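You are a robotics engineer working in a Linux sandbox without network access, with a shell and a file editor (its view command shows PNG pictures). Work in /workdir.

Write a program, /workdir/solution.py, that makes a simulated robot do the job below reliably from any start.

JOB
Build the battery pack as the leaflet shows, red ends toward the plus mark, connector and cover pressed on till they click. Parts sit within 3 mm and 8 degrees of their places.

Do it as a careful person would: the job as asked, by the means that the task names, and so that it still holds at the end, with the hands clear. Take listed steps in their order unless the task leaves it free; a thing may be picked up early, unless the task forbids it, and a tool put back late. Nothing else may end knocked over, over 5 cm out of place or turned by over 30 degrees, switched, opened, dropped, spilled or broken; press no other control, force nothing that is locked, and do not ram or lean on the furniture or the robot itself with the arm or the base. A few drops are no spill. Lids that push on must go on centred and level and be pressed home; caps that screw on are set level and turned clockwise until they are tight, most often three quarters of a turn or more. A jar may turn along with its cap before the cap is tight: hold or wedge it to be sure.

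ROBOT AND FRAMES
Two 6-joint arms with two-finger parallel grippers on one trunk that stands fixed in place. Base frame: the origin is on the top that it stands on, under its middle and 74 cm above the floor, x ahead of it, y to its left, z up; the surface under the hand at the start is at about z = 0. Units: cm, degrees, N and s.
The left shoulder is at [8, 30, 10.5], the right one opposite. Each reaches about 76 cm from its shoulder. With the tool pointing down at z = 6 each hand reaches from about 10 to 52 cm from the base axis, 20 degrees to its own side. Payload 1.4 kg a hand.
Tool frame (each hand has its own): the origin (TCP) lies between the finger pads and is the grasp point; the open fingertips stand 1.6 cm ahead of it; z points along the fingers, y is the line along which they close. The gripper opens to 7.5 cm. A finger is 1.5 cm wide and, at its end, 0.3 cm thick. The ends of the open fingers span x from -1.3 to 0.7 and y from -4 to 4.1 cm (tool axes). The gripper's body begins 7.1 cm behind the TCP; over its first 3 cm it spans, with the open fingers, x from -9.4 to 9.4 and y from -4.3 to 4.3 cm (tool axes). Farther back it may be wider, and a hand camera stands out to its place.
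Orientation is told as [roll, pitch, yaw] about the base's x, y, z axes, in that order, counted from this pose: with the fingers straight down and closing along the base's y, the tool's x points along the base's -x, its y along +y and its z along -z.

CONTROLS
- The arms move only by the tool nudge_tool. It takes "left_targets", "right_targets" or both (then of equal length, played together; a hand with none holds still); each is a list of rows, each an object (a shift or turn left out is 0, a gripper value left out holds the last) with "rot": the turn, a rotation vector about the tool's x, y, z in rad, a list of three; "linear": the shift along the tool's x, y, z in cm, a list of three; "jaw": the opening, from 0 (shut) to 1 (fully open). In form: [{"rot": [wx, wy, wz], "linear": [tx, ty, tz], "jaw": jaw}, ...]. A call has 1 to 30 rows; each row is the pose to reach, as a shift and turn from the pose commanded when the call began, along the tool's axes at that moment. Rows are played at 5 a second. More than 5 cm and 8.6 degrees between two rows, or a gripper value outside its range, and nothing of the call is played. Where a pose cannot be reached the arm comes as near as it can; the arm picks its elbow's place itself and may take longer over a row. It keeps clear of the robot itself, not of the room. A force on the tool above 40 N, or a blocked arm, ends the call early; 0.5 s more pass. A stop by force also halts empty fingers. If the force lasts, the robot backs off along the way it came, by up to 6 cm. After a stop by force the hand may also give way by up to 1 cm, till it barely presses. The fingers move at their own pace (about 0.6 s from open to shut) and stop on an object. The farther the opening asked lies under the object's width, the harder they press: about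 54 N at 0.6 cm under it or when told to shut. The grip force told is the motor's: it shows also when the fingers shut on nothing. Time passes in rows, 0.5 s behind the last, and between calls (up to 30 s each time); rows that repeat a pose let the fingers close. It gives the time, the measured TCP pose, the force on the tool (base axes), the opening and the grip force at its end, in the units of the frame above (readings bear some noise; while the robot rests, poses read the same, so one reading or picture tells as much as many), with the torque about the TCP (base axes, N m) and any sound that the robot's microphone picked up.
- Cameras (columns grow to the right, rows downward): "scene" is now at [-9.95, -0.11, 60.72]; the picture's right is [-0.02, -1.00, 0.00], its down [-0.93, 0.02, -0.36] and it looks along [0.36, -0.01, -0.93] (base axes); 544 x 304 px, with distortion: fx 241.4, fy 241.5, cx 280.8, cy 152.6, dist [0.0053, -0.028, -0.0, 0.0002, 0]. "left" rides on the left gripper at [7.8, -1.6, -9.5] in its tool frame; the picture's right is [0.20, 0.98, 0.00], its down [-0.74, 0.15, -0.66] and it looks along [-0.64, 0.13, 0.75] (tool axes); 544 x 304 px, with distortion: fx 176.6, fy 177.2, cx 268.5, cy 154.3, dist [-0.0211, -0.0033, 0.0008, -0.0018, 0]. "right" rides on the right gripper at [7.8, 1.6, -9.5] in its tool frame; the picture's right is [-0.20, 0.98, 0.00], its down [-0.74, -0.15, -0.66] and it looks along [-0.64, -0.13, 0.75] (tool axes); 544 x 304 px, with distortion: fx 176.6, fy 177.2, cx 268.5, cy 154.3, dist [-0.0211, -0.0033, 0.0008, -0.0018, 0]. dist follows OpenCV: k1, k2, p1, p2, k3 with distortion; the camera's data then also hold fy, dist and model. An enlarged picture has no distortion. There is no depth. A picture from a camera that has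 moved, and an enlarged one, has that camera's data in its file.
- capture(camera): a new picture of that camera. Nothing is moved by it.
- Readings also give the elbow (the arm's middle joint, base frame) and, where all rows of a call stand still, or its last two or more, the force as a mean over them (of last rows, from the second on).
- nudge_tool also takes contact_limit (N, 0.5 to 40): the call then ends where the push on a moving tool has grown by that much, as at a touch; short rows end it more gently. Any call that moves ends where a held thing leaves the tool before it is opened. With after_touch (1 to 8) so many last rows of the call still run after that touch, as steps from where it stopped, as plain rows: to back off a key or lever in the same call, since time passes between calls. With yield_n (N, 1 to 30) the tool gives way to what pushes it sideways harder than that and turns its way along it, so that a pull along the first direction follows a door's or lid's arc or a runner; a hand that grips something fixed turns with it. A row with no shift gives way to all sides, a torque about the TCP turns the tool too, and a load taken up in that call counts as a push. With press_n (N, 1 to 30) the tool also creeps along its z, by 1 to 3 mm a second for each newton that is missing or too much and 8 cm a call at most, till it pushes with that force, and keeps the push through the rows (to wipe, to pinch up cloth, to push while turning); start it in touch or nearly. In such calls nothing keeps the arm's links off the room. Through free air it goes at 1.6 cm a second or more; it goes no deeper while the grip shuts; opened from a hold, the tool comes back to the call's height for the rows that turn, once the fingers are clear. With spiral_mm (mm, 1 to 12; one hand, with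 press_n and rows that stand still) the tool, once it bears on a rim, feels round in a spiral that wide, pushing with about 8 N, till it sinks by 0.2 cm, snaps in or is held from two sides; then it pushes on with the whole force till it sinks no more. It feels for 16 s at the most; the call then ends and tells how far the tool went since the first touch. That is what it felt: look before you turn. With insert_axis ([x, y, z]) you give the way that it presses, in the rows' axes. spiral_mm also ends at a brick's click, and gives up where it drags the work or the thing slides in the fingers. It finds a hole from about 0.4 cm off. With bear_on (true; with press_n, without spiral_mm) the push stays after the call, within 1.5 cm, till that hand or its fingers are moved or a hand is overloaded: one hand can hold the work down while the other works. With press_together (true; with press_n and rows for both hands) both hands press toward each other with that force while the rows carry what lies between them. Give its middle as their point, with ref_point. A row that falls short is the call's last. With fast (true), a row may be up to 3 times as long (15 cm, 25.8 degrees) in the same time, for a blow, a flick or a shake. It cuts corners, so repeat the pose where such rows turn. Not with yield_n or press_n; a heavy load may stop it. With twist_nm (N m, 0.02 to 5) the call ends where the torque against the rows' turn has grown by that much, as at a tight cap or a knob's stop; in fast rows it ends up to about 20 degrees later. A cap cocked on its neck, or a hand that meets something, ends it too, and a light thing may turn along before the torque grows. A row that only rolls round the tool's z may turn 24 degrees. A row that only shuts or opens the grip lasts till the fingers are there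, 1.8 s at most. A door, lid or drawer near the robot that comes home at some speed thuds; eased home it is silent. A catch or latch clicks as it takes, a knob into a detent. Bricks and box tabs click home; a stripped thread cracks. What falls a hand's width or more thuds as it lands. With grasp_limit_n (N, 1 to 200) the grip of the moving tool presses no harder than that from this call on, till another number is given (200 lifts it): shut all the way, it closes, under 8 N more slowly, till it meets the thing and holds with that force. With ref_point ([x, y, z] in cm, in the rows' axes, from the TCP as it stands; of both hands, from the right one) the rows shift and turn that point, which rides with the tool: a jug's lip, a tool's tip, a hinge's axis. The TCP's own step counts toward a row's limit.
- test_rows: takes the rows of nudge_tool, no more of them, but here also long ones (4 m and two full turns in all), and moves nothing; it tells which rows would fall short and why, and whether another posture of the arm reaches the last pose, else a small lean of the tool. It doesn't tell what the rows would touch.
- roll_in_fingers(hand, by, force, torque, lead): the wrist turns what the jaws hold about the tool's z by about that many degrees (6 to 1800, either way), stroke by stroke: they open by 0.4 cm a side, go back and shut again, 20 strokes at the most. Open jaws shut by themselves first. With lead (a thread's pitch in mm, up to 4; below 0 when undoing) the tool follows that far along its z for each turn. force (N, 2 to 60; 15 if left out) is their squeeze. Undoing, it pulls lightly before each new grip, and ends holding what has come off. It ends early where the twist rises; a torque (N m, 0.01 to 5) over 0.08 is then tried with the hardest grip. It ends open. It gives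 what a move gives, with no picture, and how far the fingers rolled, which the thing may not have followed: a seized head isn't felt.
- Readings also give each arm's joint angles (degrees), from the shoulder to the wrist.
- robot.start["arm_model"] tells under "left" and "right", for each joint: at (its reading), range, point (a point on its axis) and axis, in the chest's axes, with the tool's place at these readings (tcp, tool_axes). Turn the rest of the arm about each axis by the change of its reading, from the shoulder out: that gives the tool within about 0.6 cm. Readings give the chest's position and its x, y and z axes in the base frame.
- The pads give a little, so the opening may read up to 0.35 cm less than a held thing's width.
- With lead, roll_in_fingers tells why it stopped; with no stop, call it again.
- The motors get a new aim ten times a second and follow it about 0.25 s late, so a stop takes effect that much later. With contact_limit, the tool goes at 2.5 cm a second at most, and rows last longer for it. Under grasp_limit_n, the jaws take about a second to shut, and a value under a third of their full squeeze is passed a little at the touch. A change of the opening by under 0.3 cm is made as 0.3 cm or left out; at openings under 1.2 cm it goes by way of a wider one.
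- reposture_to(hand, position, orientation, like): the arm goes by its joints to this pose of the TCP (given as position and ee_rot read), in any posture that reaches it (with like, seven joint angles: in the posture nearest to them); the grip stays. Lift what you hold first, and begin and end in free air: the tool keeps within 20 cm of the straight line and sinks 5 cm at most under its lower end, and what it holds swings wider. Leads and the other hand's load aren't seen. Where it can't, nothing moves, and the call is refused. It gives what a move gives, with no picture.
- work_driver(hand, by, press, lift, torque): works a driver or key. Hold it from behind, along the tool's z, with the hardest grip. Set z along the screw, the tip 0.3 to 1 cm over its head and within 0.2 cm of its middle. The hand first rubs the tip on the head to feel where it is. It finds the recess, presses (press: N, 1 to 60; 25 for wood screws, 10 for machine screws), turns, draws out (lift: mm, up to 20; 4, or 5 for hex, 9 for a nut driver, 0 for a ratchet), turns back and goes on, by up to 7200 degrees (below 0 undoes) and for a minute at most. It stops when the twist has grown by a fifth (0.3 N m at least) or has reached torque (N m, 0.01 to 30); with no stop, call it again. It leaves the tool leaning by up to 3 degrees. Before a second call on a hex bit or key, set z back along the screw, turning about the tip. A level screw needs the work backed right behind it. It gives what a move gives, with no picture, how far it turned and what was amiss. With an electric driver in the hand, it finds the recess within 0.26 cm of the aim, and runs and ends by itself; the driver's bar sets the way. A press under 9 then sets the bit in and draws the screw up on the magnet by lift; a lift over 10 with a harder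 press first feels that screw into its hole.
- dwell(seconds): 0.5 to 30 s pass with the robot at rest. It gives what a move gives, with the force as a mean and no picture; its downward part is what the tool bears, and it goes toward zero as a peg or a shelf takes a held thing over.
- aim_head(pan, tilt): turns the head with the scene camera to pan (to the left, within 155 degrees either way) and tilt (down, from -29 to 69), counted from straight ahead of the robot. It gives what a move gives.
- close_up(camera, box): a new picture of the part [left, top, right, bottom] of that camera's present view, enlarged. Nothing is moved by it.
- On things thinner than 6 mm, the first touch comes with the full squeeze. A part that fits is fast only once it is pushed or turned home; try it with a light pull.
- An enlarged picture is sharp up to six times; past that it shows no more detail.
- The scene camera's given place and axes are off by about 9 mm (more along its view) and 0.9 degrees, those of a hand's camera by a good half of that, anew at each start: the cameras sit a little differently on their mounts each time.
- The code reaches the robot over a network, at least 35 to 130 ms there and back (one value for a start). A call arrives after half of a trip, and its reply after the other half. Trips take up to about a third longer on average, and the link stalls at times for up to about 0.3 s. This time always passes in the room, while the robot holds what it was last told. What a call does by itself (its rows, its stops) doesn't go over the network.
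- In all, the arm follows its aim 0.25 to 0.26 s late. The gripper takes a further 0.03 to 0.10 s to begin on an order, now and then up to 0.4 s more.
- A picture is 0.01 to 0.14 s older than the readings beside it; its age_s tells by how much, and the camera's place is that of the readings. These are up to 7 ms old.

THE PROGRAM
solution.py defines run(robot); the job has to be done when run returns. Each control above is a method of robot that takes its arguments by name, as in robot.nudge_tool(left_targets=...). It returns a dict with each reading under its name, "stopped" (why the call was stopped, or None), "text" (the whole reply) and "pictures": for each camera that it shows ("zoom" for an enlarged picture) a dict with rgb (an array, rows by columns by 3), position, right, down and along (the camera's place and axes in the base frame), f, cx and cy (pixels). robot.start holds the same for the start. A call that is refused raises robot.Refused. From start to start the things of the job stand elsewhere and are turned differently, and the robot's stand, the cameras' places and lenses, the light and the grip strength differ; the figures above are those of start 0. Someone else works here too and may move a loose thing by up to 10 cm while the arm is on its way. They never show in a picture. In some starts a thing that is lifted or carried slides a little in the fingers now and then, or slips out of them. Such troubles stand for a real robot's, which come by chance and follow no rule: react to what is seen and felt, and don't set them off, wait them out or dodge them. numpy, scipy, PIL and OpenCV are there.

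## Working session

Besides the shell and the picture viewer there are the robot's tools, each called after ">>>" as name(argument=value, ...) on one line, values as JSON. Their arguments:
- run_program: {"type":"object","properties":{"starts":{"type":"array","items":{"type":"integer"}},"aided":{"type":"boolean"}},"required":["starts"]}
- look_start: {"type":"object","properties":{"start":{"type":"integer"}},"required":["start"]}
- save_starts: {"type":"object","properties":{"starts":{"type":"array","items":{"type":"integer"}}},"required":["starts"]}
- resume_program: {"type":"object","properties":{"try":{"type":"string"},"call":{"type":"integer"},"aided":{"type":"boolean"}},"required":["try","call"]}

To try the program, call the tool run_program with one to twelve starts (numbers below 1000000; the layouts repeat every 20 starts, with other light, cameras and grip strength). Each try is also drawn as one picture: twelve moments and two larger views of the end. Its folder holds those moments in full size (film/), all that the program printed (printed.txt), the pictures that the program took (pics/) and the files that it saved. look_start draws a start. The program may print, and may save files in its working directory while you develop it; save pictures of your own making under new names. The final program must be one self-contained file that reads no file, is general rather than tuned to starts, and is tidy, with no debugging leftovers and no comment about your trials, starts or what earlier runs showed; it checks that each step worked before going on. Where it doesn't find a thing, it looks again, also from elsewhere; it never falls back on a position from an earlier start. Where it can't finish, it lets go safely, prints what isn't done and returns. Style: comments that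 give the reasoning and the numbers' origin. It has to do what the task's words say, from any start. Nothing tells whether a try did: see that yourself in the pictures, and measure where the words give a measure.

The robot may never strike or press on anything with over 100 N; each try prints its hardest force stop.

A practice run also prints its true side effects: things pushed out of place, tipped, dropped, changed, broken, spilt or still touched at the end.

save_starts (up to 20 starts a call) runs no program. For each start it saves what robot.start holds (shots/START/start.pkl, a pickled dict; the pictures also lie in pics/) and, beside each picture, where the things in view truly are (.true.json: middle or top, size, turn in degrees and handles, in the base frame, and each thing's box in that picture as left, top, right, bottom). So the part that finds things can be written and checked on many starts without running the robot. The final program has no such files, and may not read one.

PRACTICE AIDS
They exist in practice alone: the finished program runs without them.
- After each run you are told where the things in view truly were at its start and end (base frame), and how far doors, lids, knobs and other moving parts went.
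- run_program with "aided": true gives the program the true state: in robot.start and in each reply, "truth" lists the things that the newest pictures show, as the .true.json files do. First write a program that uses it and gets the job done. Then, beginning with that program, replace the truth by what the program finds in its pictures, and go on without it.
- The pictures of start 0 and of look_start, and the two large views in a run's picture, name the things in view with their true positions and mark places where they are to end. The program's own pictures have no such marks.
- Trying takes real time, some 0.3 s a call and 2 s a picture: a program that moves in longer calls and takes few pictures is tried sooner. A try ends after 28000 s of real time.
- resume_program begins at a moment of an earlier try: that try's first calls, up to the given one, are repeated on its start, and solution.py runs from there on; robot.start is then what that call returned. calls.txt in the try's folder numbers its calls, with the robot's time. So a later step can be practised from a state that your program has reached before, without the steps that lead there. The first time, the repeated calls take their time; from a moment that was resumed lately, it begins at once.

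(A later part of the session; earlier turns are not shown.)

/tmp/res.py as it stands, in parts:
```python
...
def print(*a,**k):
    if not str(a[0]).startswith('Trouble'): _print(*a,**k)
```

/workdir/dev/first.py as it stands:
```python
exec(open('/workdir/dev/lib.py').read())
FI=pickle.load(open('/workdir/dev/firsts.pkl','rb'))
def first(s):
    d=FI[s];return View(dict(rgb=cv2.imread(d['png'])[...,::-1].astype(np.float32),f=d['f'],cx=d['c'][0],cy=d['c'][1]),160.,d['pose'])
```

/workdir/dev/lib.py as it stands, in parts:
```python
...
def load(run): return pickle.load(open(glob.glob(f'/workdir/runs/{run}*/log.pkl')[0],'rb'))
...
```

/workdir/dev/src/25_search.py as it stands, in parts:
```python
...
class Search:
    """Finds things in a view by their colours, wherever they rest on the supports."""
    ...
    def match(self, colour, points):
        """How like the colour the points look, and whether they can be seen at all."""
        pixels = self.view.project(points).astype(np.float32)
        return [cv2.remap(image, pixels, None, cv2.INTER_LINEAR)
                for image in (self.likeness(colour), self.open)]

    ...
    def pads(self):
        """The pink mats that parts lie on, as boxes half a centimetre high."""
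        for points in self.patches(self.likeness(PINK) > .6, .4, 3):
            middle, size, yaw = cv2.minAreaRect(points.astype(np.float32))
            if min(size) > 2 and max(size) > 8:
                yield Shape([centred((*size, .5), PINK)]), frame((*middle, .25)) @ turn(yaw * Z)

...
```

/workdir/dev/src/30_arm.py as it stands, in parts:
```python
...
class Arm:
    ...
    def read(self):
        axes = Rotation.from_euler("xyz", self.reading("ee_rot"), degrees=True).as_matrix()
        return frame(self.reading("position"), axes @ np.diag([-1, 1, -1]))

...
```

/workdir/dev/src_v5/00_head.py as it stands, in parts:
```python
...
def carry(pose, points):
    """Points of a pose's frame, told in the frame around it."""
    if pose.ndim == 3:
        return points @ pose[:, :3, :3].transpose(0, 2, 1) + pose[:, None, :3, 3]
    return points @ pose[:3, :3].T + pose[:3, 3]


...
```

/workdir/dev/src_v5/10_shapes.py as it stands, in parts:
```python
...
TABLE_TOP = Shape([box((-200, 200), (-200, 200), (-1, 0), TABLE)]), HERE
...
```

```bash
cd /workdir && cat > /tmp/q.py <<'E'
exec(open('/workdir/dev/first.py').read())
print(pickle.load(open('/workdir/runs/050_start1003/states.pkl','rb'))['start']['arm_model']['right']['range'])
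for s in sorted(FI):
    P=[(sh.size[:2],p) for sh,p in Search(first(s),[TABLE_TOP]).pads()]
    t=sorted((tuple(np.round(np.r_[carry(p,np.c_[np.array([[-1,-1],[1,1],[1,-1],[-1,1]])*z/2,[0]*4]).min(0)[:2],carry(p,np.c_[np.array([[-1,-1],[1,1],[1,-1],[-1,1]])*z/2,[0]*4]).max(0)[:2]]).astype(int).tolist()) for z,p in P))
    t=[a for a in t if a[1]<22]
    if len(t)!=2 or np.abs(np.array(t[0])-(-17,-25,-8,25)).max()>1: print(s,t)
E
OMP_NUM_THREADS=1 python3 /tmp/q.py; cat > /tmp/q2.py <<'E'
import pickle,glob,re,numpy as np,collections
rows=[]
for d in sorted(glob.glob('/workdir/runs/04[1289]_*')+glob.glob('/workdir/runs/05*')):
    try: C=pickle.load(open(d+'/calls.pkl','rb'))
    except: continue
    L=open(d+'/notes.txt').read().split('\n');cur=None
    for l in L:
        m=re.match(r'\[(\d+)\] place (left|right) (.*) t=',l)
        if m: cur=dict(d=d[-9:],side=m[2],name=m[3],n0=int(m[1]),taps=0,miss=[],el=None)
        elif cur:
            n=int(l[1:l.index(']')]) if l else 0
            if '   miss' in l:
                cur['miss'].append(max(map(float,l.split('[')[-1].strip(']').split())))
                if cur['el'] is None: cur['el']=[r for _,_,r in C[:n] if cur['side']+'_joint angles' in r][-1][cur['side']+'_joint angles'][3]
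            if re.match(r'\[\d+\] left \[',l): cur['taps']+=1
            if '   gap' in l or 'TROUBLE' in l:
                cur['calls']=n-cur['n0'];cur['tr']='TROUBLE' in l;rows.append(cur);cur=None
rows=[r for r in rows if r['el'] is not None]
for a,b in ((0,25),(25,30),(30,35),(35,40),(40,50),(50,60),(60,90),(90,180)):
    R=[r for r in rows if a<=r['el']<b]
    if R: print(a,b,len(R),'taps %.2f calls %.1f firstmiss %.2f trouble %d'%(np.mean([r['taps'] for r in R]),np.mean([r['calls'] for r in R]),np.mean([r['miss'][0] for r in R]),sum(r['tr'] for r in R)),dict(collections.Counter(r['name'] for r in R)) if b<=50 else '')
E
python3 /tmp/q2.py
```

```text
[[-148.0, 173.0], [-88.0, 118.0], [0.0, 0.0], [2.0, 175.0], [-88.0, 88.0], [2.0, 178.0], [-118.0, 118.0]]
79 [(-16, -25, -9, 23)]
0 25 3 taps 0.67 calls 15.7 firstmiss 2.72 trouble 1 {'blue plate': 3}
35 40 4 taps 1.00 calls 11.5 firstmiss 2.03 trouble 0 {'board': 3, 'cover': 1}
40 50 38 taps 1.08 calls 14.1 firstmiss 1.94 trouble 0 {'board': 13, 'cover': 4, 'blue plate': 13, 'cell': 4, 'white plate': 4}
50 60 91 taps 1.25 calls 15.5 firstmiss 1.66 trouble 2 
60 90 459 taps 1.13 calls 13.4 firstmiss 1.60 trouble 0 
90 180 164 taps 1.10 calls 12.2 firstmiss 1.48 trouble 0 
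```

```bash
cd /workdir; cat mk.sh; wc -l dev/src/*; ls runs | tail -5
```

```text
#!/bin/bash
cd /workdir; if [ "$1" = final ]; then cat dev/src/*.py | sed '/^ *note(/d' > solution.py; else cat dev/src/*.py dev/hooks.py $@ > solution.py; fi; python3 -m py_compile solution.py
cd /tmp; OMP_NUM_THREADS=1 python3 - <<'E'
import pickle,runpy
g=runpy.run_path('/workdir/solution.py')
if 'note' in g: g['note']('x'); g['print']('ok') if 'print' in g else 0
import builtins,dis,types
def names(c):
    for i in dis.get_instructions(c):
        if i.opname=='LOAD_GLOBAL': yield i.argval
    for k in c.co_consts:
        if isinstance(k,types.CodeType): yield from names(k)
bad={n for n in names(compile(open('/workdir/solution.py').read(),'s','exec')) if n not in g and not hasattr(builtins,n)}
if bad: print('UNDEFINED',bad)
E
    86 dev/src/00_head.py
   257 dev/src/10_shapes.py
   236 dev/src/20_vision.py
   182 dev/src/25_search.py
   301 dev/src/30_arm.py
   936 dev/src/40_job.py
  1998 total
050_start1014
050_start1015
050_start1016
050_start1019
050_start1020
```

```bash
cd /workdir; cat dev/src/00_head.py dev/src/10_shapes.py
```

```text
"""Builds the battery pack: board, four contact plates, six cells, connector, cover.

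The seats leave about half a millimetre of play and the arms are read some millimetres
wrong, so nothing is placed by the readings alone. Shape models of the jig and the parts
are fitted to the edges in enlarged pictures; the hand camera then tells where the held
part stands over its seat, and the arm is corrected until both agree.

All poses are 4 x 4 matrices in the jig's frame: origin on the table under the middle of
the case, z up, y along the case toward the minus mark. Units: cm, degrees, N.
"""
import contextlib
import functools
import itertools
import re

import cv2
import numpy as np
from scipy.optimize import linear_sum_assignment
from scipy.spatial import ConvexHull
from scipy.spatial.distance import cdist
from scipy.spatial.transform import Rotation

X, Y, Z = np.eye(3)
HERE = np.eye(4)
inv = np.linalg.inv
norm = np.linalg.norm


class Trouble(Exception):
    """A step didn't come out as it should; it may have left a part lying anyhow."""

    def __init__(self, message, stray=None):
        super().__init__(message)
        self.stray = stray


# ---------------------------------------------------------------------------- geometry

def frame(at=(0, 0, 0), axes=np.eye(3)):
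    """The pose (or stack of poses) with this origin and these axes as columns."""
    pose = np.tile(np.eye(4), np.broadcast_shapes(np.shape(at)[:-1], np.shape(axes)[:-2]) + (1, 1))
    pose[..., :3, :3], pose[..., :3, 3] = axes, at
    return pose


def turn(vector):
    """The pose that turns by this rotation vector."""
    return frame(axes=Rotation.from_rotvec(np.radians(vector)).as_matrix())


def carry(pose, points):
    """Points of a pose's frame, told in the frame around it."""
    if pose.ndim == 3:
        return points @ pose[:, :3, :3].transpose(0, 2, 1) + pose[:, None, :3, 3]
    return points @ pose[:3, :3].T + pose[:3, 3]


def shifted(pose, by):
    """The pose moved by a vector of the frame around it."""
    return frame(by) @ pose


def displaced(step, pivot):
    """The motion that shifts by step[:3] and turns by step[3:], in and about a pivot pose."""
    return pivot @ frame(step[:3]) @ turn(step[3:]) @ inv(pivot)


def between(a, b):
    """Shift and turn, in the outer frame's axes, that bring pose a to pose b."""
    turning = Rotation.from_matrix((b @ inv(a))[..., :3, :3]).as_rotvec(degrees=True)
    return np.concatenate([b[..., :3, 3] - a[..., :3, 3], turning], -1)


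def moved(pose, step):
    """The pose shifted and turned (about its own origin) in the outer frame's axes."""
    step = np.asarray(step, float)
    return frame(pose[..., :3, 3] + step[..., :3], (turn(step[..., 3:]) @ pose)[..., :3, :3])


def unit(v):
    return v / np.maximum(norm(v, axis=-1, keepdims=True), 1e-9)


def angle(a, b):
    return np.degrees(np.arccos(np.clip(unit(a) @ unit(b), -1, 1)))


# ------------------------------------------------------------------------------ shapes

# Colours of upward faces as the cameras show them, with the table counted as 1, 1, 1.
TABLE, WHITE, STEEL = (1, 1, 1), (1.15, 1.2, 1.3), (1, 1, 1.05)
BLACK, DARK, PINK = (.33, .34, .38), (.2, .2, .22), (1.08, .84, 1.01)
JIG_BLUE, BLUE, RED = (.2, .6, 1), (.35, .5, 1.04), (1.02, .32, .31)
TEAL, GREEN, YELLOW, OCHRE = (.32, .85, .85), (.33, .58, .44), (1.15, .88, .25), (.6, .45, .13)


class Solid:
    """A convex piece of one colour, its edges rounded by radius.

    A print lies flat on another piece and hides nothing; a plain piece shows its outline only.
    """

    def __init__(self, corners, colour, radius=0., is_print=False, plain=False):
        corners = np.array(corners, float)
        self.corners, self.colour = corners, np.array(colour, float)
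        self.radius, self.is_print, self.plain = radius, is_print, plain or is_print
        hull = ConvexHull(corners)
        _, first, face = np.unique(np.round(hull.equations, 4) + 0., axis=0,
                                   return_index=True, return_inverse=True)
        self.planes, face = hull.equations[first], face.ravel()
        self.triangles, self.normals = corners[hull.simplices], hull.equations[:, :3]
        self.edges = []         # both ends and the normals of both faces
        for i, (triangle, neighbours) in enumerate(zip(hull.simplices, hull.neighbors)):
            for k, j in enumerate(neighbours):
                if face[i] < face[j]:
                    self.edges.append([*corners[np.delete(triangle, k)],
                                       self.planes[face[i], :3], self.planes[face[j], :3]])


def box(x, y, z, colour, **options):
    return Solid(list(itertools.product(x, y, z)), colour, **options)


def centred(size, colour, **options):
    return box(*[(-s / 2, s / 2) for s in size], colour, **options)


def prism(axis, span, middle, radius, colour, sides=24, **options):
    """A cylinder along one axis; middle holds its other two coordinates."""
    ring = [(middle[0] + radius * np.cos(a), middle[1] + radius * np.sin(a))
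            for a in np.linspace(0, 2 * np.pi, sides, endpoint=False)]
    return Solid([np.insert(p, axis, s) for p in ring for s in span], colour, **options)


def rod(a, b, radius):
    """A rough cylinder between two points."""
    along = unit(np.subtract(b, a))
    across = unit(np.cross(along, (.6, .7, .4)))
    ring = radius * Rotation.from_rotvec(np.arange(8)[:, None] * np.pi / 4 * along).apply(across)
    return Solid(np.vstack([a + ring, b + ring]), BLACK)


class Shape:
    """A rigid thing made of solids."""

    def __init__(self, solids):
        self.solids, self.bulk = solids, [s for s in solids if not s.is_print]
        corners = np.vstack([s.corners for s in self.bulk])
        self.low, self.high = corners.min(0), corners.max(0)
        self.size = self.high - self.low
        self.box = np.array(list(itertools.product(*zip(self.low, self.high))))
        most = max(len(s.planes) for s in self.bulk)
        self.planes = np.array([np.resize(s.planes, (most, 4)) for s in self.bulk], np.float32)
        self.colours = np.array([s.colour for s in self.bulk])
        ordered = self.bulk + [s for s in solids if s.is_print]
        self.edges = np.array([e for s in ordered for e in s.edges])
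        self.owner = np.array([i for i, s in enumerate(ordered) for _ in s.edges])
        self.edge_colour = np.array([s.colour for s in ordered])[self.owner]
        self.edge_radius = np.array([s.radius for s in ordered])[self.owner]
        self.edge_plain = np.array([s.plain for s in ordered])[self.owner]

    def posed(self, pose):
        return Shape([Solid(carry(pose, s.corners), s.colour, s.radius, s.is_print, s.plain)
                      for s in self.solids])

    def skin(self):
        """Points spread evenly over the outside: places, normals, colours, area of each."""
        triangles = np.vstack([s.triangles for s in self.solids])
        normals = np.vstack([s.normals for s in self.solids])
        colours = np.array([s.colour for s in self.solids for _ in s.triangles])
        sides = triangles[:, 1:] - triangles[:, :1]
        areas = np.cumsum(norm(np.cross(sides[:, 0], sides[:, 1]), axis=1)) / 2
        count = 900
        face = np.searchsorted(areas, (np.arange(count) + .5) / count * areas[-1])
        share = np.arange(count)[:, None] * (.7549, .5698) % 1         # an even sequence
        share = np.where(share.sum(1, keepdims=True) > 1, 1 - share, share)
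        points = triangles[face, 0] + np.einsum("nk,nki->ni", share, sides[face])
        lifted = np.c_[points + .002 * normals[face], np.ones(count)]
        bare = np.all([(lifted @ s.planes.T).max(1) > 0 for s in self.solids], 0)
        return points[bare], normals[face][bare], colours[face][bare], areas[-1] / count

    def clearance(self, pose, points, far=3.):
        """How far points lie outside the shape; from `far` on, outside its box."""
        local = carry(inv(pose), points)
        room = np.maximum(self.low - local, local - self.high).max(-1)
        near = room < far
        inside = local[near].astype(np.float32)
        room[near] = np.min([(inside @ s[:, :3].T + s[:, 3]).max(1) for s in self.planes], 0)
        return room

    def cast(self, pose, eye, rays, skip=None):
        """Distance, colour and normal where rays meet the shape; skip names a solid for each ray."""
        depth, (colour, normal) = np.full(len(rays), np.inf), np.zeros((2, len(rays), 3))
        eye, rays = carry(inv(pose), eye), rays @ pose[:3, :3] + 1e-9
        ends = (np.array([self.low, self.high])[:, None] - eye) / rays
        near = np.flatnonzero(np.maximum(ends.min(0).max(1), 0) <= ends.max(0).min(1))
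        if not len(near):
            return depth, colour, normal
        solids, faces, _ = self.planes.shape
        flat = self.planes.transpose(1, 0, 2).reshape(-1, 4)
        slope = (flat[:, :3] @ rays[near].T.astype(np.float32)).reshape(faces, solids, -1)
        slope[slope == 0] = 1e-9
        meet = -(flat @ np.append(eye, 1).astype(np.float32)).reshape(faces, solids, 1) / slope
        entries = np.where(slope < 0, meet, -np.inf)
        enter, leave = entries.max(0), np.where(slope > 0, meet, np.inf).min(0)
        enter[(enter > leave) | (enter < 0)] = np.inf
        index = np.arange(len(near))
        if skip is not None:
            own = skip[near] < solids
            enter[skip[near][own], index[own]] = np.inf
        solid = enter.argmin(0)
        normal[near] = self.planes[solid, entries[:, solid, index].argmax(0), :3] @ pose[:3, :3].T
        depth[near], colour[near] = enter[solid, index], self.colours[solid]
        return depth, colour, normal


def lit(colour, normal, rays=None, ground=None):
    """The light comes from above: upright faces show about half as bright. Seen at a
    grazing angle a face mirrors the shaded ground behind it (Schlick's rule)."""
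    colour = colour * (.5 + .5 * np.clip(normal[:, 2:], -.3, 1))
    if ground is None:
        return colour
    mirrored = (1 - np.abs(np.sum(normal * rays, 1, keepdims=True))) ** 5
    return colour + mirrored * (.8 * ground - colour)


# The jig and the case, measured from enlarged pictures taken all round them.
JIG_TOP, FLOOR, RIM = 1.02, 1.2, 2.1
RIB_X, CHANNEL_PITCH, PLATE_PITCH = -.372, 2.2, 7.1
BOARD_X, SOCKET_Y, SOCKET_RIM = 2.4, -12.35, 1.7


def rib(x, y, top=RIM, lead=(1, 1, 1, 1)):
    """A wall of the case, with a lead-in of 0.09 x 0.14 on its -x, +x, -y, +y sides."""
    x, y, cut = sorted(x), sorted(y), .09 * np.array(lead)
    crest = (x[0] + cut[0], x[1] - cut[1]), (y[0] + cut[2], y[1] - cut[3]), (top,)
    return Solid([*itertools.product(x, y, (FLOOR, top - .14)), *itertools.product(*crest)], BLACK)


def jig_shape():
    ink = (JIG_TOP, JIG_TOP + .003)
    solids = [box((-5.08, 4.35), (-14.49, 14.49), (0, JIG_TOP), JIG_BLUE, radius=.25, plain=True),
              box((-4.77, -3.37), (-11.453, -9.853), ink, RED, is_print=True),
              box((-3.946, -3.546), (10.257, 11.091), ink, WHITE, is_print=True),
              box((-2.95, 2.95), (-13.25, 11.2), (JIG_TOP, FLOOR), BLACK),
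              box((1.975, 2.105), (-10.9, 10.9), (FLOOR, 1.88), BLACK)]
    solids += [prism(2, ink, (x, y), .304, STEEL, sides=16, is_print=True)
               for x in (-4.518, 3.785) for y in (-13.92, 13.92)]
    for x in RIB_X + CHANNEL_PITCH * np.arange(-1, 2):
        for y in PLATE_PITCH * np.arange(-1, 2):
            solids.append(rib((x - .154, x + .154), (y - 3.312, y + 3.312)))
    for s in (-1, 1):
        inward = (s > 0, s < 0)
        solids += [rib((2.7 * s, 2.95 * s), (-11.2, 11.2), lead=inward + (0, 0)),
                   rib((-2.7, 2.7), (10.9 * s, 11.2 * s), lead=(0, 0) + inward),
                   rib((2.105, 2.7), (6.06 * s, 6.675 * s), lead=(0, 0) + inward)]
        for t in (-1, 1):
            solids += [rib((1.2 * s, 1.8 * s), SOCKET_Y + t * np.array([.636, .848]),
                           SOCKET_RIM, (0, 0, t > 0, t < 0)),
                       rib((1.835 * s, 2.047 * s), SOCKET_Y + t * np.array([.3, .6]),
                           SOCKET_RIM, inward + (0, 0))]
    return Shape(solids)


# Every part has its origin in its middle, x along its length and z up as it is built in;
# the fingers close along its y. The red end of a cell and of the cover is at +x.

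def board_shape():
    chips = [box((x - w / 2, x + w / 2), (-.225, .225), (-h / 2, h / 2), DARK, radius=.02)
             for x, w, h in ((0, 1.2, 1), (2.4, .7, .6), (-2.4, .7, .6), (4.5, .9, .5), (-4.5, .9, .5))]
    return Shape([centred((12, .2, 1.8), GREEN, radius=.03), *chips])


def plate_shape(colour):
    return Shape([centred((4.5, .34, 1.8), colour, radius=.04),
                  centred((3.4, .39, .7), STEEL, plain=True)])


def cell_shape():
    return Shape([prism(0, (-3.2, 2.1), (0, 0), .91, TEAL),
                  prism(0, (2.1, 3.145), (0, 0), .91, RED),
                  prism(0, (3.145, 3.25), (0, 0), .38, STEEL, plain=True),
                  prism(0, (-3.22, -3.2), (0, 0), .65, STEEL, plain=True)])


def connector_shape():
    slots = [box((x - .046, x + .046), (-.44, .44), (.8, .805), OCHRE, is_print=True)
             for x in .45 * np.arange(-3, 4)]
    return Shape([centred((3.6, 1.2, 1.6), YELLOW, radius=.1, plain=True), *slots])


def cover_shape():
    return Shape([centred((22.4, 5.89, 1.2), BLACK, radius=.04, plain=True),
                  box((-8, 4.03), (-2.005, 2.005), (.6, .605), WHITE, is_print=True),
                  box((8.02, 10.03), (-2.51, 2.51), (.6, .605), RED, is_print=True)])


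JIG = jig_shape()
CASE = Shape([solid for solid in JIG.solids if tuple(solid.colour) == BLACK])
BED = Shape([solid for solid in JIG.solids if solid not in CASE.solids])
TABLE_TOP = Shape([box((-200, 200), (-200, 200), (-1, 0), TABLE)]), HERE


# The hand in its tool frame, measured from its own camera's pictures at several openings.
TIP, TIP_X = 1.6, (-.85, .25)
TIP_MIDDLE = np.array([np.mean(TIP_X), 0, TIP])


def finger_section(side, gap, height, inner, outer):
    """Corners of a finger at a height over its tip; the far edge leans back by 41 degrees."""
    return [(x, side * (gap / 2 + y + .03 * height), TIP - height)
            for x in (TIP_X[0] - .87 * height, TIP_X[1] + .01 * height) for y in (inner, outer)]


@functools.lru_cache(64)
def fingers_shape(gap):
    solids = []
    for side in (-1, 1):
        for start, end, radius in (((.08, 0, .15), (6.6, 0, .15), 0),               # pad
                                   ((0, .1, .31), (6.6, .1, 1.23), .07),            # blade
                                   ((2.76, .12, .7), (6.6, .12, 2.15), .07)):       # root
            solids.append(Solid(finger_section(side, gap, *start) + finger_section(side, gap, *end),
                                BLACK, radius=radius, plain=True))
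    return Shape(solids)


def hand_points(gap):
    """Points on the fingers' outside, and on the gripper's body, camera and wrist."""
    fingers = [np.linspace(*finger_section(side, gap, height, 0, thick)[1::2], 5)
               for side in (-1, 1) for height, thick in ((0, .31), (.6, .41), (1.2, .52), (2, .65),
                                                         (2.76, .78), (4.5, 1.4), (6.6, 2.15))]
    ring = turn(np.arange(0, 360, 30)[:, None] * Z)[:, :3, 0]
    body = [ring * radius + (-4.4, 0, z) for radius, z in ((5, -7.1), (5.5, -12), (7, -17), (5, -24))]
    body.append(list(itertools.product((-9.4, .6, 6.5, 9.4), (-3.5, 0, 3.5), (-7.6, -11))))
    return np.vstack(fingers), np.vstack(body)


# The head's mast and the arms' feet, in the base frame. The robot keeps itself off the
# feet's plates as if they were as high as the first joint.
ROBOT = Shape([prism(2, (0, 1.5), (0, 0), 5.7, BLACK, 12), rod((0, 0, 0), (-4, 0, 30), 3.6),
               *[rod((6, y, 0), (6, y, 14), 5.5) for y in (-30, 30)],
               *[box((2.3, 9.7), (y - 10.2, y + 10.2), (0, 6.4), BLACK) for y in (-30, 30)]])
```

```bash
cd /workdir; cat dev/src/20_vision.py dev/src/25_search.py
```

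```text
# ------------------------------------------------------------------- fitting to pictures

def camera_pose(picture):
    """The pose of a camera in the base frame, as the robot reads it."""
    axes = np.array([picture[k] for k in ("right", "down", "along")]).T
    return frame(picture["position"], Rotation.from_matrix(axes).as_matrix())


def chroma(colour):
    """Red-green and yellow-blue content, whatever the brightness."""
    r, g, b = np.moveaxis(colour, -1, 0)
    return np.stack([r - g, (r + g) / 2 - b], -1) / ((r + g + b)[..., None] / 3 + .08)


def contrast(step):
    """A colour step with its brightness counted down: shadows change that the most."""
    return step - .5 * step.mean(-1, keepdims=True)


def table_colour(picture):
    """The table fills most of any wide picture, so the commonest bright colour is its own."""
    pixels = picture["rgb"][::3, ::3].reshape(-1, 3).astype(float)
    pixels = pixels[pixels.sum(1) > np.percentile(pixels.sum(1), 40)]
    colour, tints = np.median(pixels, 0), chroma(pixels / 255)
    for width in (.15, .08, .04, .04):
        colour = np.median(pixels[norm(tints - chroma(colour / 255), axis=1) < width], 0)
    return colour


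def lens(picture):
    return np.array([[picture["f"], 0, picture["cx"]], [0, picture["f"], picture["cy"]], [0, 0, 1]])


def stitched(tiles):
    """Enlarged pictures joined into one. Each has its own exposure, so each is made as
    bright as those before it where they overlap."""
    f = max(tile["f"] for tile in tiles)
    corners = np.array([inv(lens(tile)) @ (u, v, 1) for tile in tiles
                        for u, v in ((0, 0), np.subtract(tile["rgb"].shape[1::-1], 1))])[:, :2] * f
    cx, cy = -corners.min(0)
    size = tuple(np.ptp(corners, axis=0).astype(int) + 1)
    joined = {"f": f, "cx": cx, "cy": cy, "rgb": np.zeros((*size[::-1], 3), np.float32)}
    for tile in tiles:
        warp, rgb = (lens(joined) @ inv(lens(tile)))[:2], tile["rgb"].astype(np.float32)
        inside = cv2.warpAffine(np.ones(rgb.shape[:2]), warp, size, flags=cv2.INTER_NEAREST) > 0
        new = cv2.warpAffine(rgb, warp, size, flags=cv2.INTER_CUBIC, borderMode=cv2.BORDER_REPLICATE)
        new, old = new[inside], joined["rgb"][inside]
        fair = (np.maximum(new, old).max(1) < 250) & (np.minimum(new, old).max(1) > 10)
        joined["rgb"][inside] = new * (old[fair].sum() + 1) / (new[fair].sum() + 1)
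    return joined


class View:
    """One picture without distortion, its colours divided by the table's."""

    def __init__(self, picture, white, pose):
        self.f, self.centre = picture["f"], np.array([picture["cx"], picture["cy"]])
        self.image = (picture["rgb"] / white).astype(np.float32)
        self.size = np.array(self.image.shape[1::-1])
        self.pose = pose

    @property
    def eye(self):
        return self.pose[:3, 3]

    def rays(self, pixels):
        local = np.concatenate([(pixels - self.centre) / self.f, np.ones_like(pixels[..., :1])], -1)
        return unit(local) @ self.pose[:3, :3].T

    def project(self, points):
        local = carry(inv(self.pose), points)
        return self.f * local[..., :2] / np.maximum(local[..., 2:], 1e-3) + self.centre

    def shows(self, pixels, margin=2):
        return ((pixels > margin) & (pixels < self.size - 1 - margin)).all(-1)

    def sample(self, pixels, blur=.7):
        image = cv2.GaussianBlur(self.image, (0, 0), blur)
        pixels = pixels.astype(np.float32)
        return cv2.remap(image, pixels[..., 0], pixels[..., 1], cv2.INTER_LINEAR,
                         borderMode=cv2.BORDER_REPLICATE)


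def cast_all(things, eye, rays):
    """Distance and colour at which rays first meet any of the (shape, pose) pairs."""
    depth, colour = np.full(len(rays), np.inf), np.ones((len(rays), 3))
    for shape, pose in things:
        d, c, normal = shape.cast(pose, eye, rays)
        colour[d < depth] = lit(c, normal)[d < depth]
        depth = np.minimum(depth, d)
    return depth, colour


def outline(shape, pose, view, others, spacing):
    """Points on the edges that the view should show.

    Gives the points, the edge's normal in the picture, the colours expected before and
    behind the edge along that normal, and whether it is a crease between two seen faces.
    """
    eye = view.eye
    ends, normals = carry(pose, shape.edges[:, :2]), shape.edges[:, 2:] @ pose[:3, :3].T
    facing = np.einsum("eki,ei->ek", normals, unit(eye - ends.mean(1)))
    order = np.argsort(-facing, axis=1)
    normals = np.take_along_axis(normals, order[..., None], 1)
    crease = facing.min(1) > 0
    smooth = shape.edge_plain | (np.sum(normals[:, 0] * normals[:, 1], 1) > .9)
    wanted = (facing.max(1) > 0) & ~(crease & smooth)
    along = ends[:, 1] - ends[:, 0]
    sight = ends.mean(1) - eye
    pixels = view.f * norm(np.cross(along, unit(sight)), axis=1) / norm(sight, axis=1)
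    count = np.where(wanted & (pixels > 1.5), np.clip(np.round(pixels / spacing), 1, 200), 0)
    count = count.astype(int)
    e = np.repeat(np.arange(len(count)), count)
    share = (np.arange(len(e)) - np.repeat(np.cumsum(count) - count, count) + .5) / count[e]
    points = ends[e, 0] + along[e] * share[:, None]
    seen = view.shows(view.project(points))
    e, points = e[seen], points[seen]
    front, back, along, crease = normals[e, 0], normals[e, 1], unit(along[e]), crease[e]
    # 'out' leads across the line of sight, away from the face that is turned to the camera.
    out = unit(np.cross(points - eye, along))
    out *= np.sign(np.sum(out * (back - front * np.sum(front * back, 1)[:, None]), 1))[:, None]
    bulge = np.where(crease[:, None], unit(front + back), out)
    points = points + shape.edge_radius[e, None] * (bulge - front - back)
    distance = norm(points - eye, axis=1)
    rays = unit(points + out * (distance / view.f * .7)[:, None] - eye)
    depth, behind = cast_all(others, eye, rays)
    own_depth, *own = shape.cast(pose, eye, rays, skip=shape.owner[e])
    behind = np.where((own_depth < depth)[:, None], lit(*own, rays, behind), behind)
    before = lit(shape.edge_colour[e], front, rays, behind)
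    behind[crease] = lit(shape.edge_colour[e], back, rays, behind)[crease]
    seen = np.minimum(depth, own_depth) > distance * (1 - 3 / view.f) - .02
    seen &= norm(behind - before, axis=1) > .12 * norm(behind + before, axis=1) / 2
    tangent = unit(view.project(points + .01 * along) - view.project(points))
    normal = tangent[:, ::-1] * (1, -1)
    side = np.sum(normal * (view.project(points + .01 * out) - view.project(points)), 1)
    return [a[seen] for a in (points, normal * np.sign(side)[:, None], before, behind, crease)]


def edge_candidates(view, pixels, normal, before, behind, reach):
    """Places along each normal (in pixels) where the picture has the expected colour step,
    each with a score from 0 to 1."""
    step = max(1., reach / 14)
    offsets = step * np.arange(-np.ceil(reach / step) - 3, np.ceil(reach / step) + 3.5)
    line = pixels[:, None] + normal[:, None] * offsets[:, None]
    aside = normal[:, None, ::-1] * (1.5, -1.5)
    strips = view.sample(np.vstack([line - aside, line, line + aside]), .7 * step)
    profile = strips.reshape(3, *line.shape[:2], 3).mean(0)
    rise = contrast(profile[:, 2:] - profile[:, :-2])
    strength = norm(rise, axis=2)
    low, mid, high = strength[:, 1:-3], strength[:, 2:-2], strength[:, 3:-1]
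    place = offsets[3:-3] + step * .5 * (low - high) / np.minimum(low - 2 * mid + high, -1e-6)
    agree = np.einsum("nki,ni->nk", unit(rise[:, 2:-2]), unit(contrast(behind - before)))
    # Under 0.012 a step is grain; from 0.05 on (a tenth of the case's grey) it is sure.
    score = ((mid >= low) & (mid > high)) * np.clip((mid - .012) / .04, 0, 1)
    score *= np.clip(agree, 0, 1) ** 3 * view.shows(line[:, 3:-3], 1)
    for side, colour in ((profile[:, 1:-5], before), (profile[:, 5:-1], behind)):
        expected = chroma(colour)[:, None]
        score *= np.exp(-.5 * (norm(chroma(side) - expected, axis=2)
                               / (.25 + .3 * norm(expected, axis=2))) ** 2)
    best = np.argsort(-score, axis=1)[:, :6]
    return np.take_along_axis(place, best, 1), np.take_along_axis(score, best, 1)


class Fit:
    """The pose of a shape in some views, found from a guess that may be off by `spread`.

    spread holds three shifts and three turns, in and about the pivot pose. `quality` is the
    share of the expected edges that were found.
    Blur and glare swell an outline, which would make a thin part seem much nearer; so that
    swelling is a seventh unknown.
    """

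    def __init__(self, shape, guess, views, others, spread, pivot=None, reaches=(10, 4, 2.5)):
        self.pivot = frame(guess[:3, 3]) if pivot is None else pivot
        self.spread = np.append(spread, .02)
        self.step, self.pose = np.zeros(7), guess
        for stage, reach in enumerate(reaches):
            found = [self.measure(shape, view, others, reach) for view in views]
            found = [f for f in found if f]
            if not found:
                self.quality = 0.
                return
            lever, place, score = (np.vstack(column) for column in zip(*found))
            self.solve(lever, place, score, reach, search=stage == 0 and reach > 5)
            self.pose = displaced(self.step[:6], self.pivot) @ guess

    def measure(self, shape, view, others, reach):
        """For each edge point: its pixels per unit of step, and its candidates."""
        points, normal, before, behind, crease = outline(shape, self.pose, view, others, 4 + reach / 5)
        if len(points) < 4:
            return None
        pixels = view.project(points)
        pivot = self.pivot @ frame(self.step[:3])
        lever = [np.sum((view.project(carry(displaced(1e-3 * axis, pivot), points)) - pixels)
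                        * normal, 1) * 1e3 for axis in np.eye(6)]
        lever.append(~crease * view.f / norm(points - view.eye, axis=1))
        pixels = pixels + normal * (lever[6] * self.step[6])[:, None]
        return np.array(lever).T, *edge_candidates(view, pixels, normal, before, behind, reach)

    def solve(self, lever, place, score, reach, search):
        """Pulls the edges to their candidates, ever more narrowly."""
        prior = np.diag(1 / self.spread ** 2)
        # Neighbouring points share their errors, so many of them count for little more.
        worth = min(1., 150 / len(lever))

        def pull(step, width):
            miss = place - (lever @ step)[:, None]
            weight = score * np.exp(-.5 * (miss / width) ** 2)
            return miss, weight, weight.sum(1)

        def merit(step, width):
            total = self.step + step
            return worth * np.log(.1 + pull(step, width)[2]).sum() - .5 * total @ prior @ total

        def settle(step, widths):
            for width in widths:
                miss, weight, total = pull(step, width)
                trust = worth * total / (total + .1) / max(width / 2, .4) ** 2
                stiffness = lever.T @ (lever * trust[:, None]) + prior
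                aim = (weight * miss).sum(1) / (total + 1e-9)
                step = step + np.linalg.solve(
                    stiffness, lever.T @ (trust * aim) - prior @ (self.step + step))
            return step

        last = max(.7, reach / 8)
        starts = [(np.zeros(7), reach / 2)]
        if search:      # a likely wrong neighbour is ruled out by trying many starting poses
            trials = np.random.default_rng(0).normal(size=(400, 7)) * self.spread
            ranked = sorted(trials, key=lambda trial: -merit(trial, reach / 5))
            starts += [(trial, reach / 4) for trial in ranked[:8]]
        results = [settle(step, np.geomspace(width, last, 10)) for step, width in starts]
        step = max(results, key=lambda result: merit(result, last))
        self.step = self.step + step
        self.quality = np.mean(pull(step, max(last, 1.))[2] > .15)



# ------------------------------------------------------------------- searching pictures

TABLE_GRID = np.moveaxis(np.mgrid[-30:16, -40:41, :1][..., 0], 0, -1).astype(float)


def ramp(value, nought, one):
    return np.clip((value - nought) / (one - nought), 0, 1)


class Search:
    """Finds things in a view by their colours, wherever they rest on the supports."""

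    def __init__(self, view, supports):
        self.view, self.supports, self.maps = view, supports, {}
        self.open = (view.image.max(2) > 0).astype(np.float32)
        image = cv2.GaussianBlur(view.image, (0, 0), .7)
        self.tint = chroma(image)
        # The light falls off in shadows and toward the picture's rim, so brightness is taken
        # from the table and the mats nearby. In blue they are alike and white stands out most.
        small = cv2.resize(image, None, fx=1 / 8, fy=1 / 8, interpolation=cv2.INTER_AREA)
        ground = np.min([norm(chroma(small) - chroma(np.array(c)), axis=2) for c in (TABLE, PINK)], 0)
        bare = ((ground < .06) & (small[..., 2] > .55)).astype(np.float32)
        sums = [cv2.GaussianBlur(a, (0, 0), view.f / 100) + 1e-3 for a in (bare * small[..., 2], bare)]
        self.bright = image[..., 2] / cv2.resize(sums[0] / sums[1], tuple(view.size))

    def hide(self, things):
        """Leaves out the parts of the picture that known things cover."""
        for shape, pose in things:
            for solid in shape.bulk:
                pixels = self.view.project(carry(pose, solid.corners))
                if np.abs(pixels).max() < 1e4:      # all of it is in front of the camera
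                    cv2.fillConvexPoly(self.open, cv2.convexHull(np.round(pixels).astype(np.int32)), 0)

    def likeness(self, colour):
        """From 0 to 1 for each pixel. Thin things mix with their ground, so half the
        colour's strength is enough where the hue is right."""
        if colour not in self.maps:
            wanted = chroma(np.array(colour, np.float32))
            if norm(wanted) > .2:
                share = self.tint @ wanted / (wanted @ wanted)
                aside = self.tint @ (wanted[::-1] * (1, -1)) / (wanted @ wanted)
                alike = ramp(share, .25, .55) * np.exp(-(aside / np.maximum(share, .25) / .35) ** 2)
            else:
                shade = (.62, .48) if colour[1] < .5 else (1.08, 1.18)
                alike = ramp(norm(self.tint - wanted, axis=2), .3, .15) * ramp(self.bright, *shade)
            self.maps[colour] = alike.astype(np.float32)
        return self.maps[colour]

    def match(self, colour, points):
        """How like the colour the points look, and whether they can be seen at all."""
        pixels = self.view.project(points).astype(np.float32)
        return [cv2.remap(image, pixels, None, cv2.INTER_LINEAR)
                for image in (self.likeness(colour), self.open)]

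    def score(self, shape, key, poses, thinning=1):
        """For each pose: the area that has its expected colour, less what fails to and
        what spills over the outline; and the same as a share of the whole."""
        points, normals, colours, area = shape.skin
        normals = normals[::thinning] @ poses[:, :3, :3].transpose(0, 2, 1)
        points, colours = carry(poses, points[::thinning]), colours[::thinning]
        facing = np.einsum("nki,ni->nk", normals, unit(self.view.eye - poses[:, :3, 3]))
        right = whole = 1e-6
        for colour in set(map(tuple, colours)) - {STEEL, DARK, OCHRE}:      # mirrors and fine lines
            own = (colours == colour).all(1)
            weight = np.maximum(facing[:, own], 0) * area * thinning
            if colour == WHITE:         # it shows grey but on upward faces
                weight *= normals[:, own, 2] > .7
            alike, seen = self.match(colour, points[:, own])
            right = right + (weight * seen * alike).sum(1)
            whole = whole + (weight * (.3 + .7 * seen)).sum(1)
        # Of two points over each other beside the thing, one lies outside its outline.
        steps = [s for s in itertools.product(np.linspace(-1, 1, 5), repeat=2) if 1 in np.abs(s)]
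        middle, half = (shape.low + shape.high) / 2, shape.size / 2 + (.45, .45, 0)
        rings = [middle + np.insert(steps, 2, level, 1) * half for level in (-1, 1)]
        spill = np.minimum(*[np.multiply(*self.match(key, carry(poses, ring))) for ring in rings])
        share = right / whole - .7 * spill.mean(1)
        return whole * (share - .35), share

    def climb(self, shape, key, pose, second=None):
        """The best pose near a rough one, by random steps that take after the best ones.
        With a search of a second view, its height and tilt are sought, too."""
        def judged(poses, thinning=1):
            return np.mean([s.score(shape, key, poses, thinning) for s in (self, second) if s], 0)

        random, length = np.random.default_rng(0), shape.size[0]
        free = np.eye(6) if second else np.eye(6)[[0, 1, 5]]
        spread = .2 + length / 8, .2 + min(shape.size[1:]) / 8, .5, 20, 60 / length, 60 / length
        scatter = np.diag(free @ spread) ** 2
        for thinning in (3,) * 7 + (1,) * 3:
            steps = random.multivariate_normal(np.zeros(len(free)), scatter, 16 * len(free))
            merit = judged(pose @ moved(HERE, steps @ free), thinning)[0]
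            best = steps[np.argsort(-merit)[:len(steps) // 6]]
            pose = pose @ moved(HERE, best.mean(0) @ free)
            scatter = .3 * scatter + .7 * best.T @ best / len(best)
        return *np.ravel(judged(pose[None])), pose

    def find(self, shape, key, region):
        """Upright poses and their shares, the best first. key is the colour that gives the
        thing away; region tells which places are worth a look."""
        random, eye = np.random.default_rng(0), self.view.eye
        pixels = random.permutation(np.argwhere(self.likeness(key) * self.open > .5))[:40000]
        rays = self.view.rays(pixels[:, ::-1].astype(float))
        rays = rays[rays[:, 2] < -.15]
        ground = eye + rays * cast_all(self.supports, eye, rays)[0][:, None]
        worth = region(ground)
        rays, ground = rays[worth], ground[worth]
        if not len(rays):
            return []
        # Each square centimetre that shows the colour gets the same number of guesses.
        _, square, count = np.unique(np.round(ground[:, :2]), axis=0, return_inverse=True,
                                     return_counts=True)
        pick = random.choice(len(rays), int(np.clip(150 * len(count), 3000, 20000)),
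                             p=1 / count[square.ravel()] / len(count))
        rays, ground = rays[pick], ground[pick]
        # A guess puts a point of the thing's top on a pixel's ray, at any turn.
        points, normals, colours, _ = shape.skin
        marks = points[(colours == key).all(1) & (normals[:, 2] > .5)]
        marks = marks[random.integers(len(marks), size=len(pick))]
        height = ground[:, 2] + marks[:, 2] - shape.low[2]
        poses = (frame(eye + rays * ((height - eye[2]) / rays[:, 2])[:, None])
                 @ turn(random.uniform(0, 360, (len(pick), 1)) * Z) @ frame(-marks))
        # It rests on what lies under its middle, which the ray may have passed over.
        under = np.max([np.where(s.clearance(p, poses[:, :3, 3] * (1, 1, 0)) < .01, 2 * p[2, 3], 0)
                        for s, p in self.supports], 0)
        poses = shifted(poses, rays * ((under - ground[:, 2]) / rays[:, 2])[:, None])
        merit = np.concatenate([self.score(shape, key, batch, 7)[1]
                                for batch in np.array_split(poses, len(poses) // 3000 + 1)])
        enough, found, best = max(.15, merit.max() / 2), [], []
        while merit.max() >= enough and len(found) < 24:
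            pose = poses[merit.argmax()]
            same = norm(poses[:, :3, 3] - pose[:3, 3], axis=1) < shape.size[0] / 3
            merit[same & (poses[:, :3, 0] @ pose[:3, 0] > .7)] = -1
            found.append(self.climb(shape, key, pose))
        for _, share, pose in sorted(found, key=lambda f: -f[0]):
            if share > .3 and all(shape.clearance(other, carry(pose, points[::10])).mean() > .5
                                  for other, _ in best):
                best.append((pose, share))
        return sorted(best, key=lambda b: -b[1])

    def patches(self, mask, height, bridged):
        """Outlines of the large areas in a mask, as they would lie at a height."""
        mask = (mask * self.open).astype(np.uint8)
        bridged = int(bridged * self.view.f / norm(self.view.eye))
        for operation, size in ((cv2.MORPH_OPEN, 5), (cv2.MORPH_CLOSE, bridged)):
            mask = cv2.morphologyEx(mask, operation, np.ones((size, size)))
        for contour in cv2.findContours(mask, cv2.RETR_EXTERNAL, cv2.CHAIN_APPROX_NONE)[0]:
            rays = self.view.rays(contour[:, 0].astype(float))
            yield (self.view.eye + rays * (height - self.view.eye[2]) / rays[:, 2:])[:, :2]

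    def clearings(self, points):
        """How far each point of a 1 cm grid on the table lies from all that isn't bare table."""
        bare = (norm(self.tint, axis=2) < .07) & (self.bright > .75) & (self.bright < 1.12)
        bare = cv2.erode(cv2.medianBlur((bare * self.open).astype(np.uint8), 3), np.ones((7, 7)))
        seen = cv2.remap(bare, self.view.project(points).astype(np.float32), None, cv2.INTER_NEAREST)
        return cv2.distanceTransform(np.pad(seen, 1), cv2.DIST_L2, 5)[1:-1, 1:-1]

    def pads(self):
        """The pink mats that parts lie on, as boxes half a centimetre high."""
        for points in self.patches(self.likeness(PINK) > .6, .4, 3):
            middle, size, yaw = cv2.minAreaRect(points.astype(np.float32))
            if min(size) > 2 and max(size) > 8:
                yield Shape([centred((*size, .5), PINK)]), frame((*middle, .25)) @ turn(yaw * Z)

    def leaflets(self):
        """Keep-out wedges for the white boards that stand behind the work. They are at least
        42 cm wide and 26 high and lean back by 30 degrees or more; their white begins 0.7 cm
        off the foot. Paper is bluer than the table next to it by 0.04 to 0.09."""
        tint = cv2.GaussianBlur(self.tint, (0, 0), 1.5)
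        behind = self.view.project(TABLE_GRID[TABLE_GRID[:, 0, 0] > 0]).astype(np.float32)
        table = cv2.remap(tint, behind, None, cv2.INTER_NEAREST)
        tint -= np.median(table[norm(table, axis=2) < .08], 0)
        paper = (np.abs(tint[..., 0]) < .1) & (tint[..., 1] < -.028) & (self.bright > .85)
        for points in self.patches(paper, 0, 1):
            foot = np.percentile(points[:, 0], 2) - .7
            if foot > JIG.high[0] and np.ptp(points[:, 0]) > 20:
                sides = points[points[:, 0] < foot + 12, 1]
                margin = 6 + max(42 - np.ptp(sides), 0)     # the rest may lie to either side
                corners = [(foot + x, y, z) for y in (sides.min() - margin, sides.max() + margin)
                           for x, z in ((0, 0), (12, 26), (30, 26), (30, 0))]
                yield Shape([Solid(corners, WHITE)]), HERE
```

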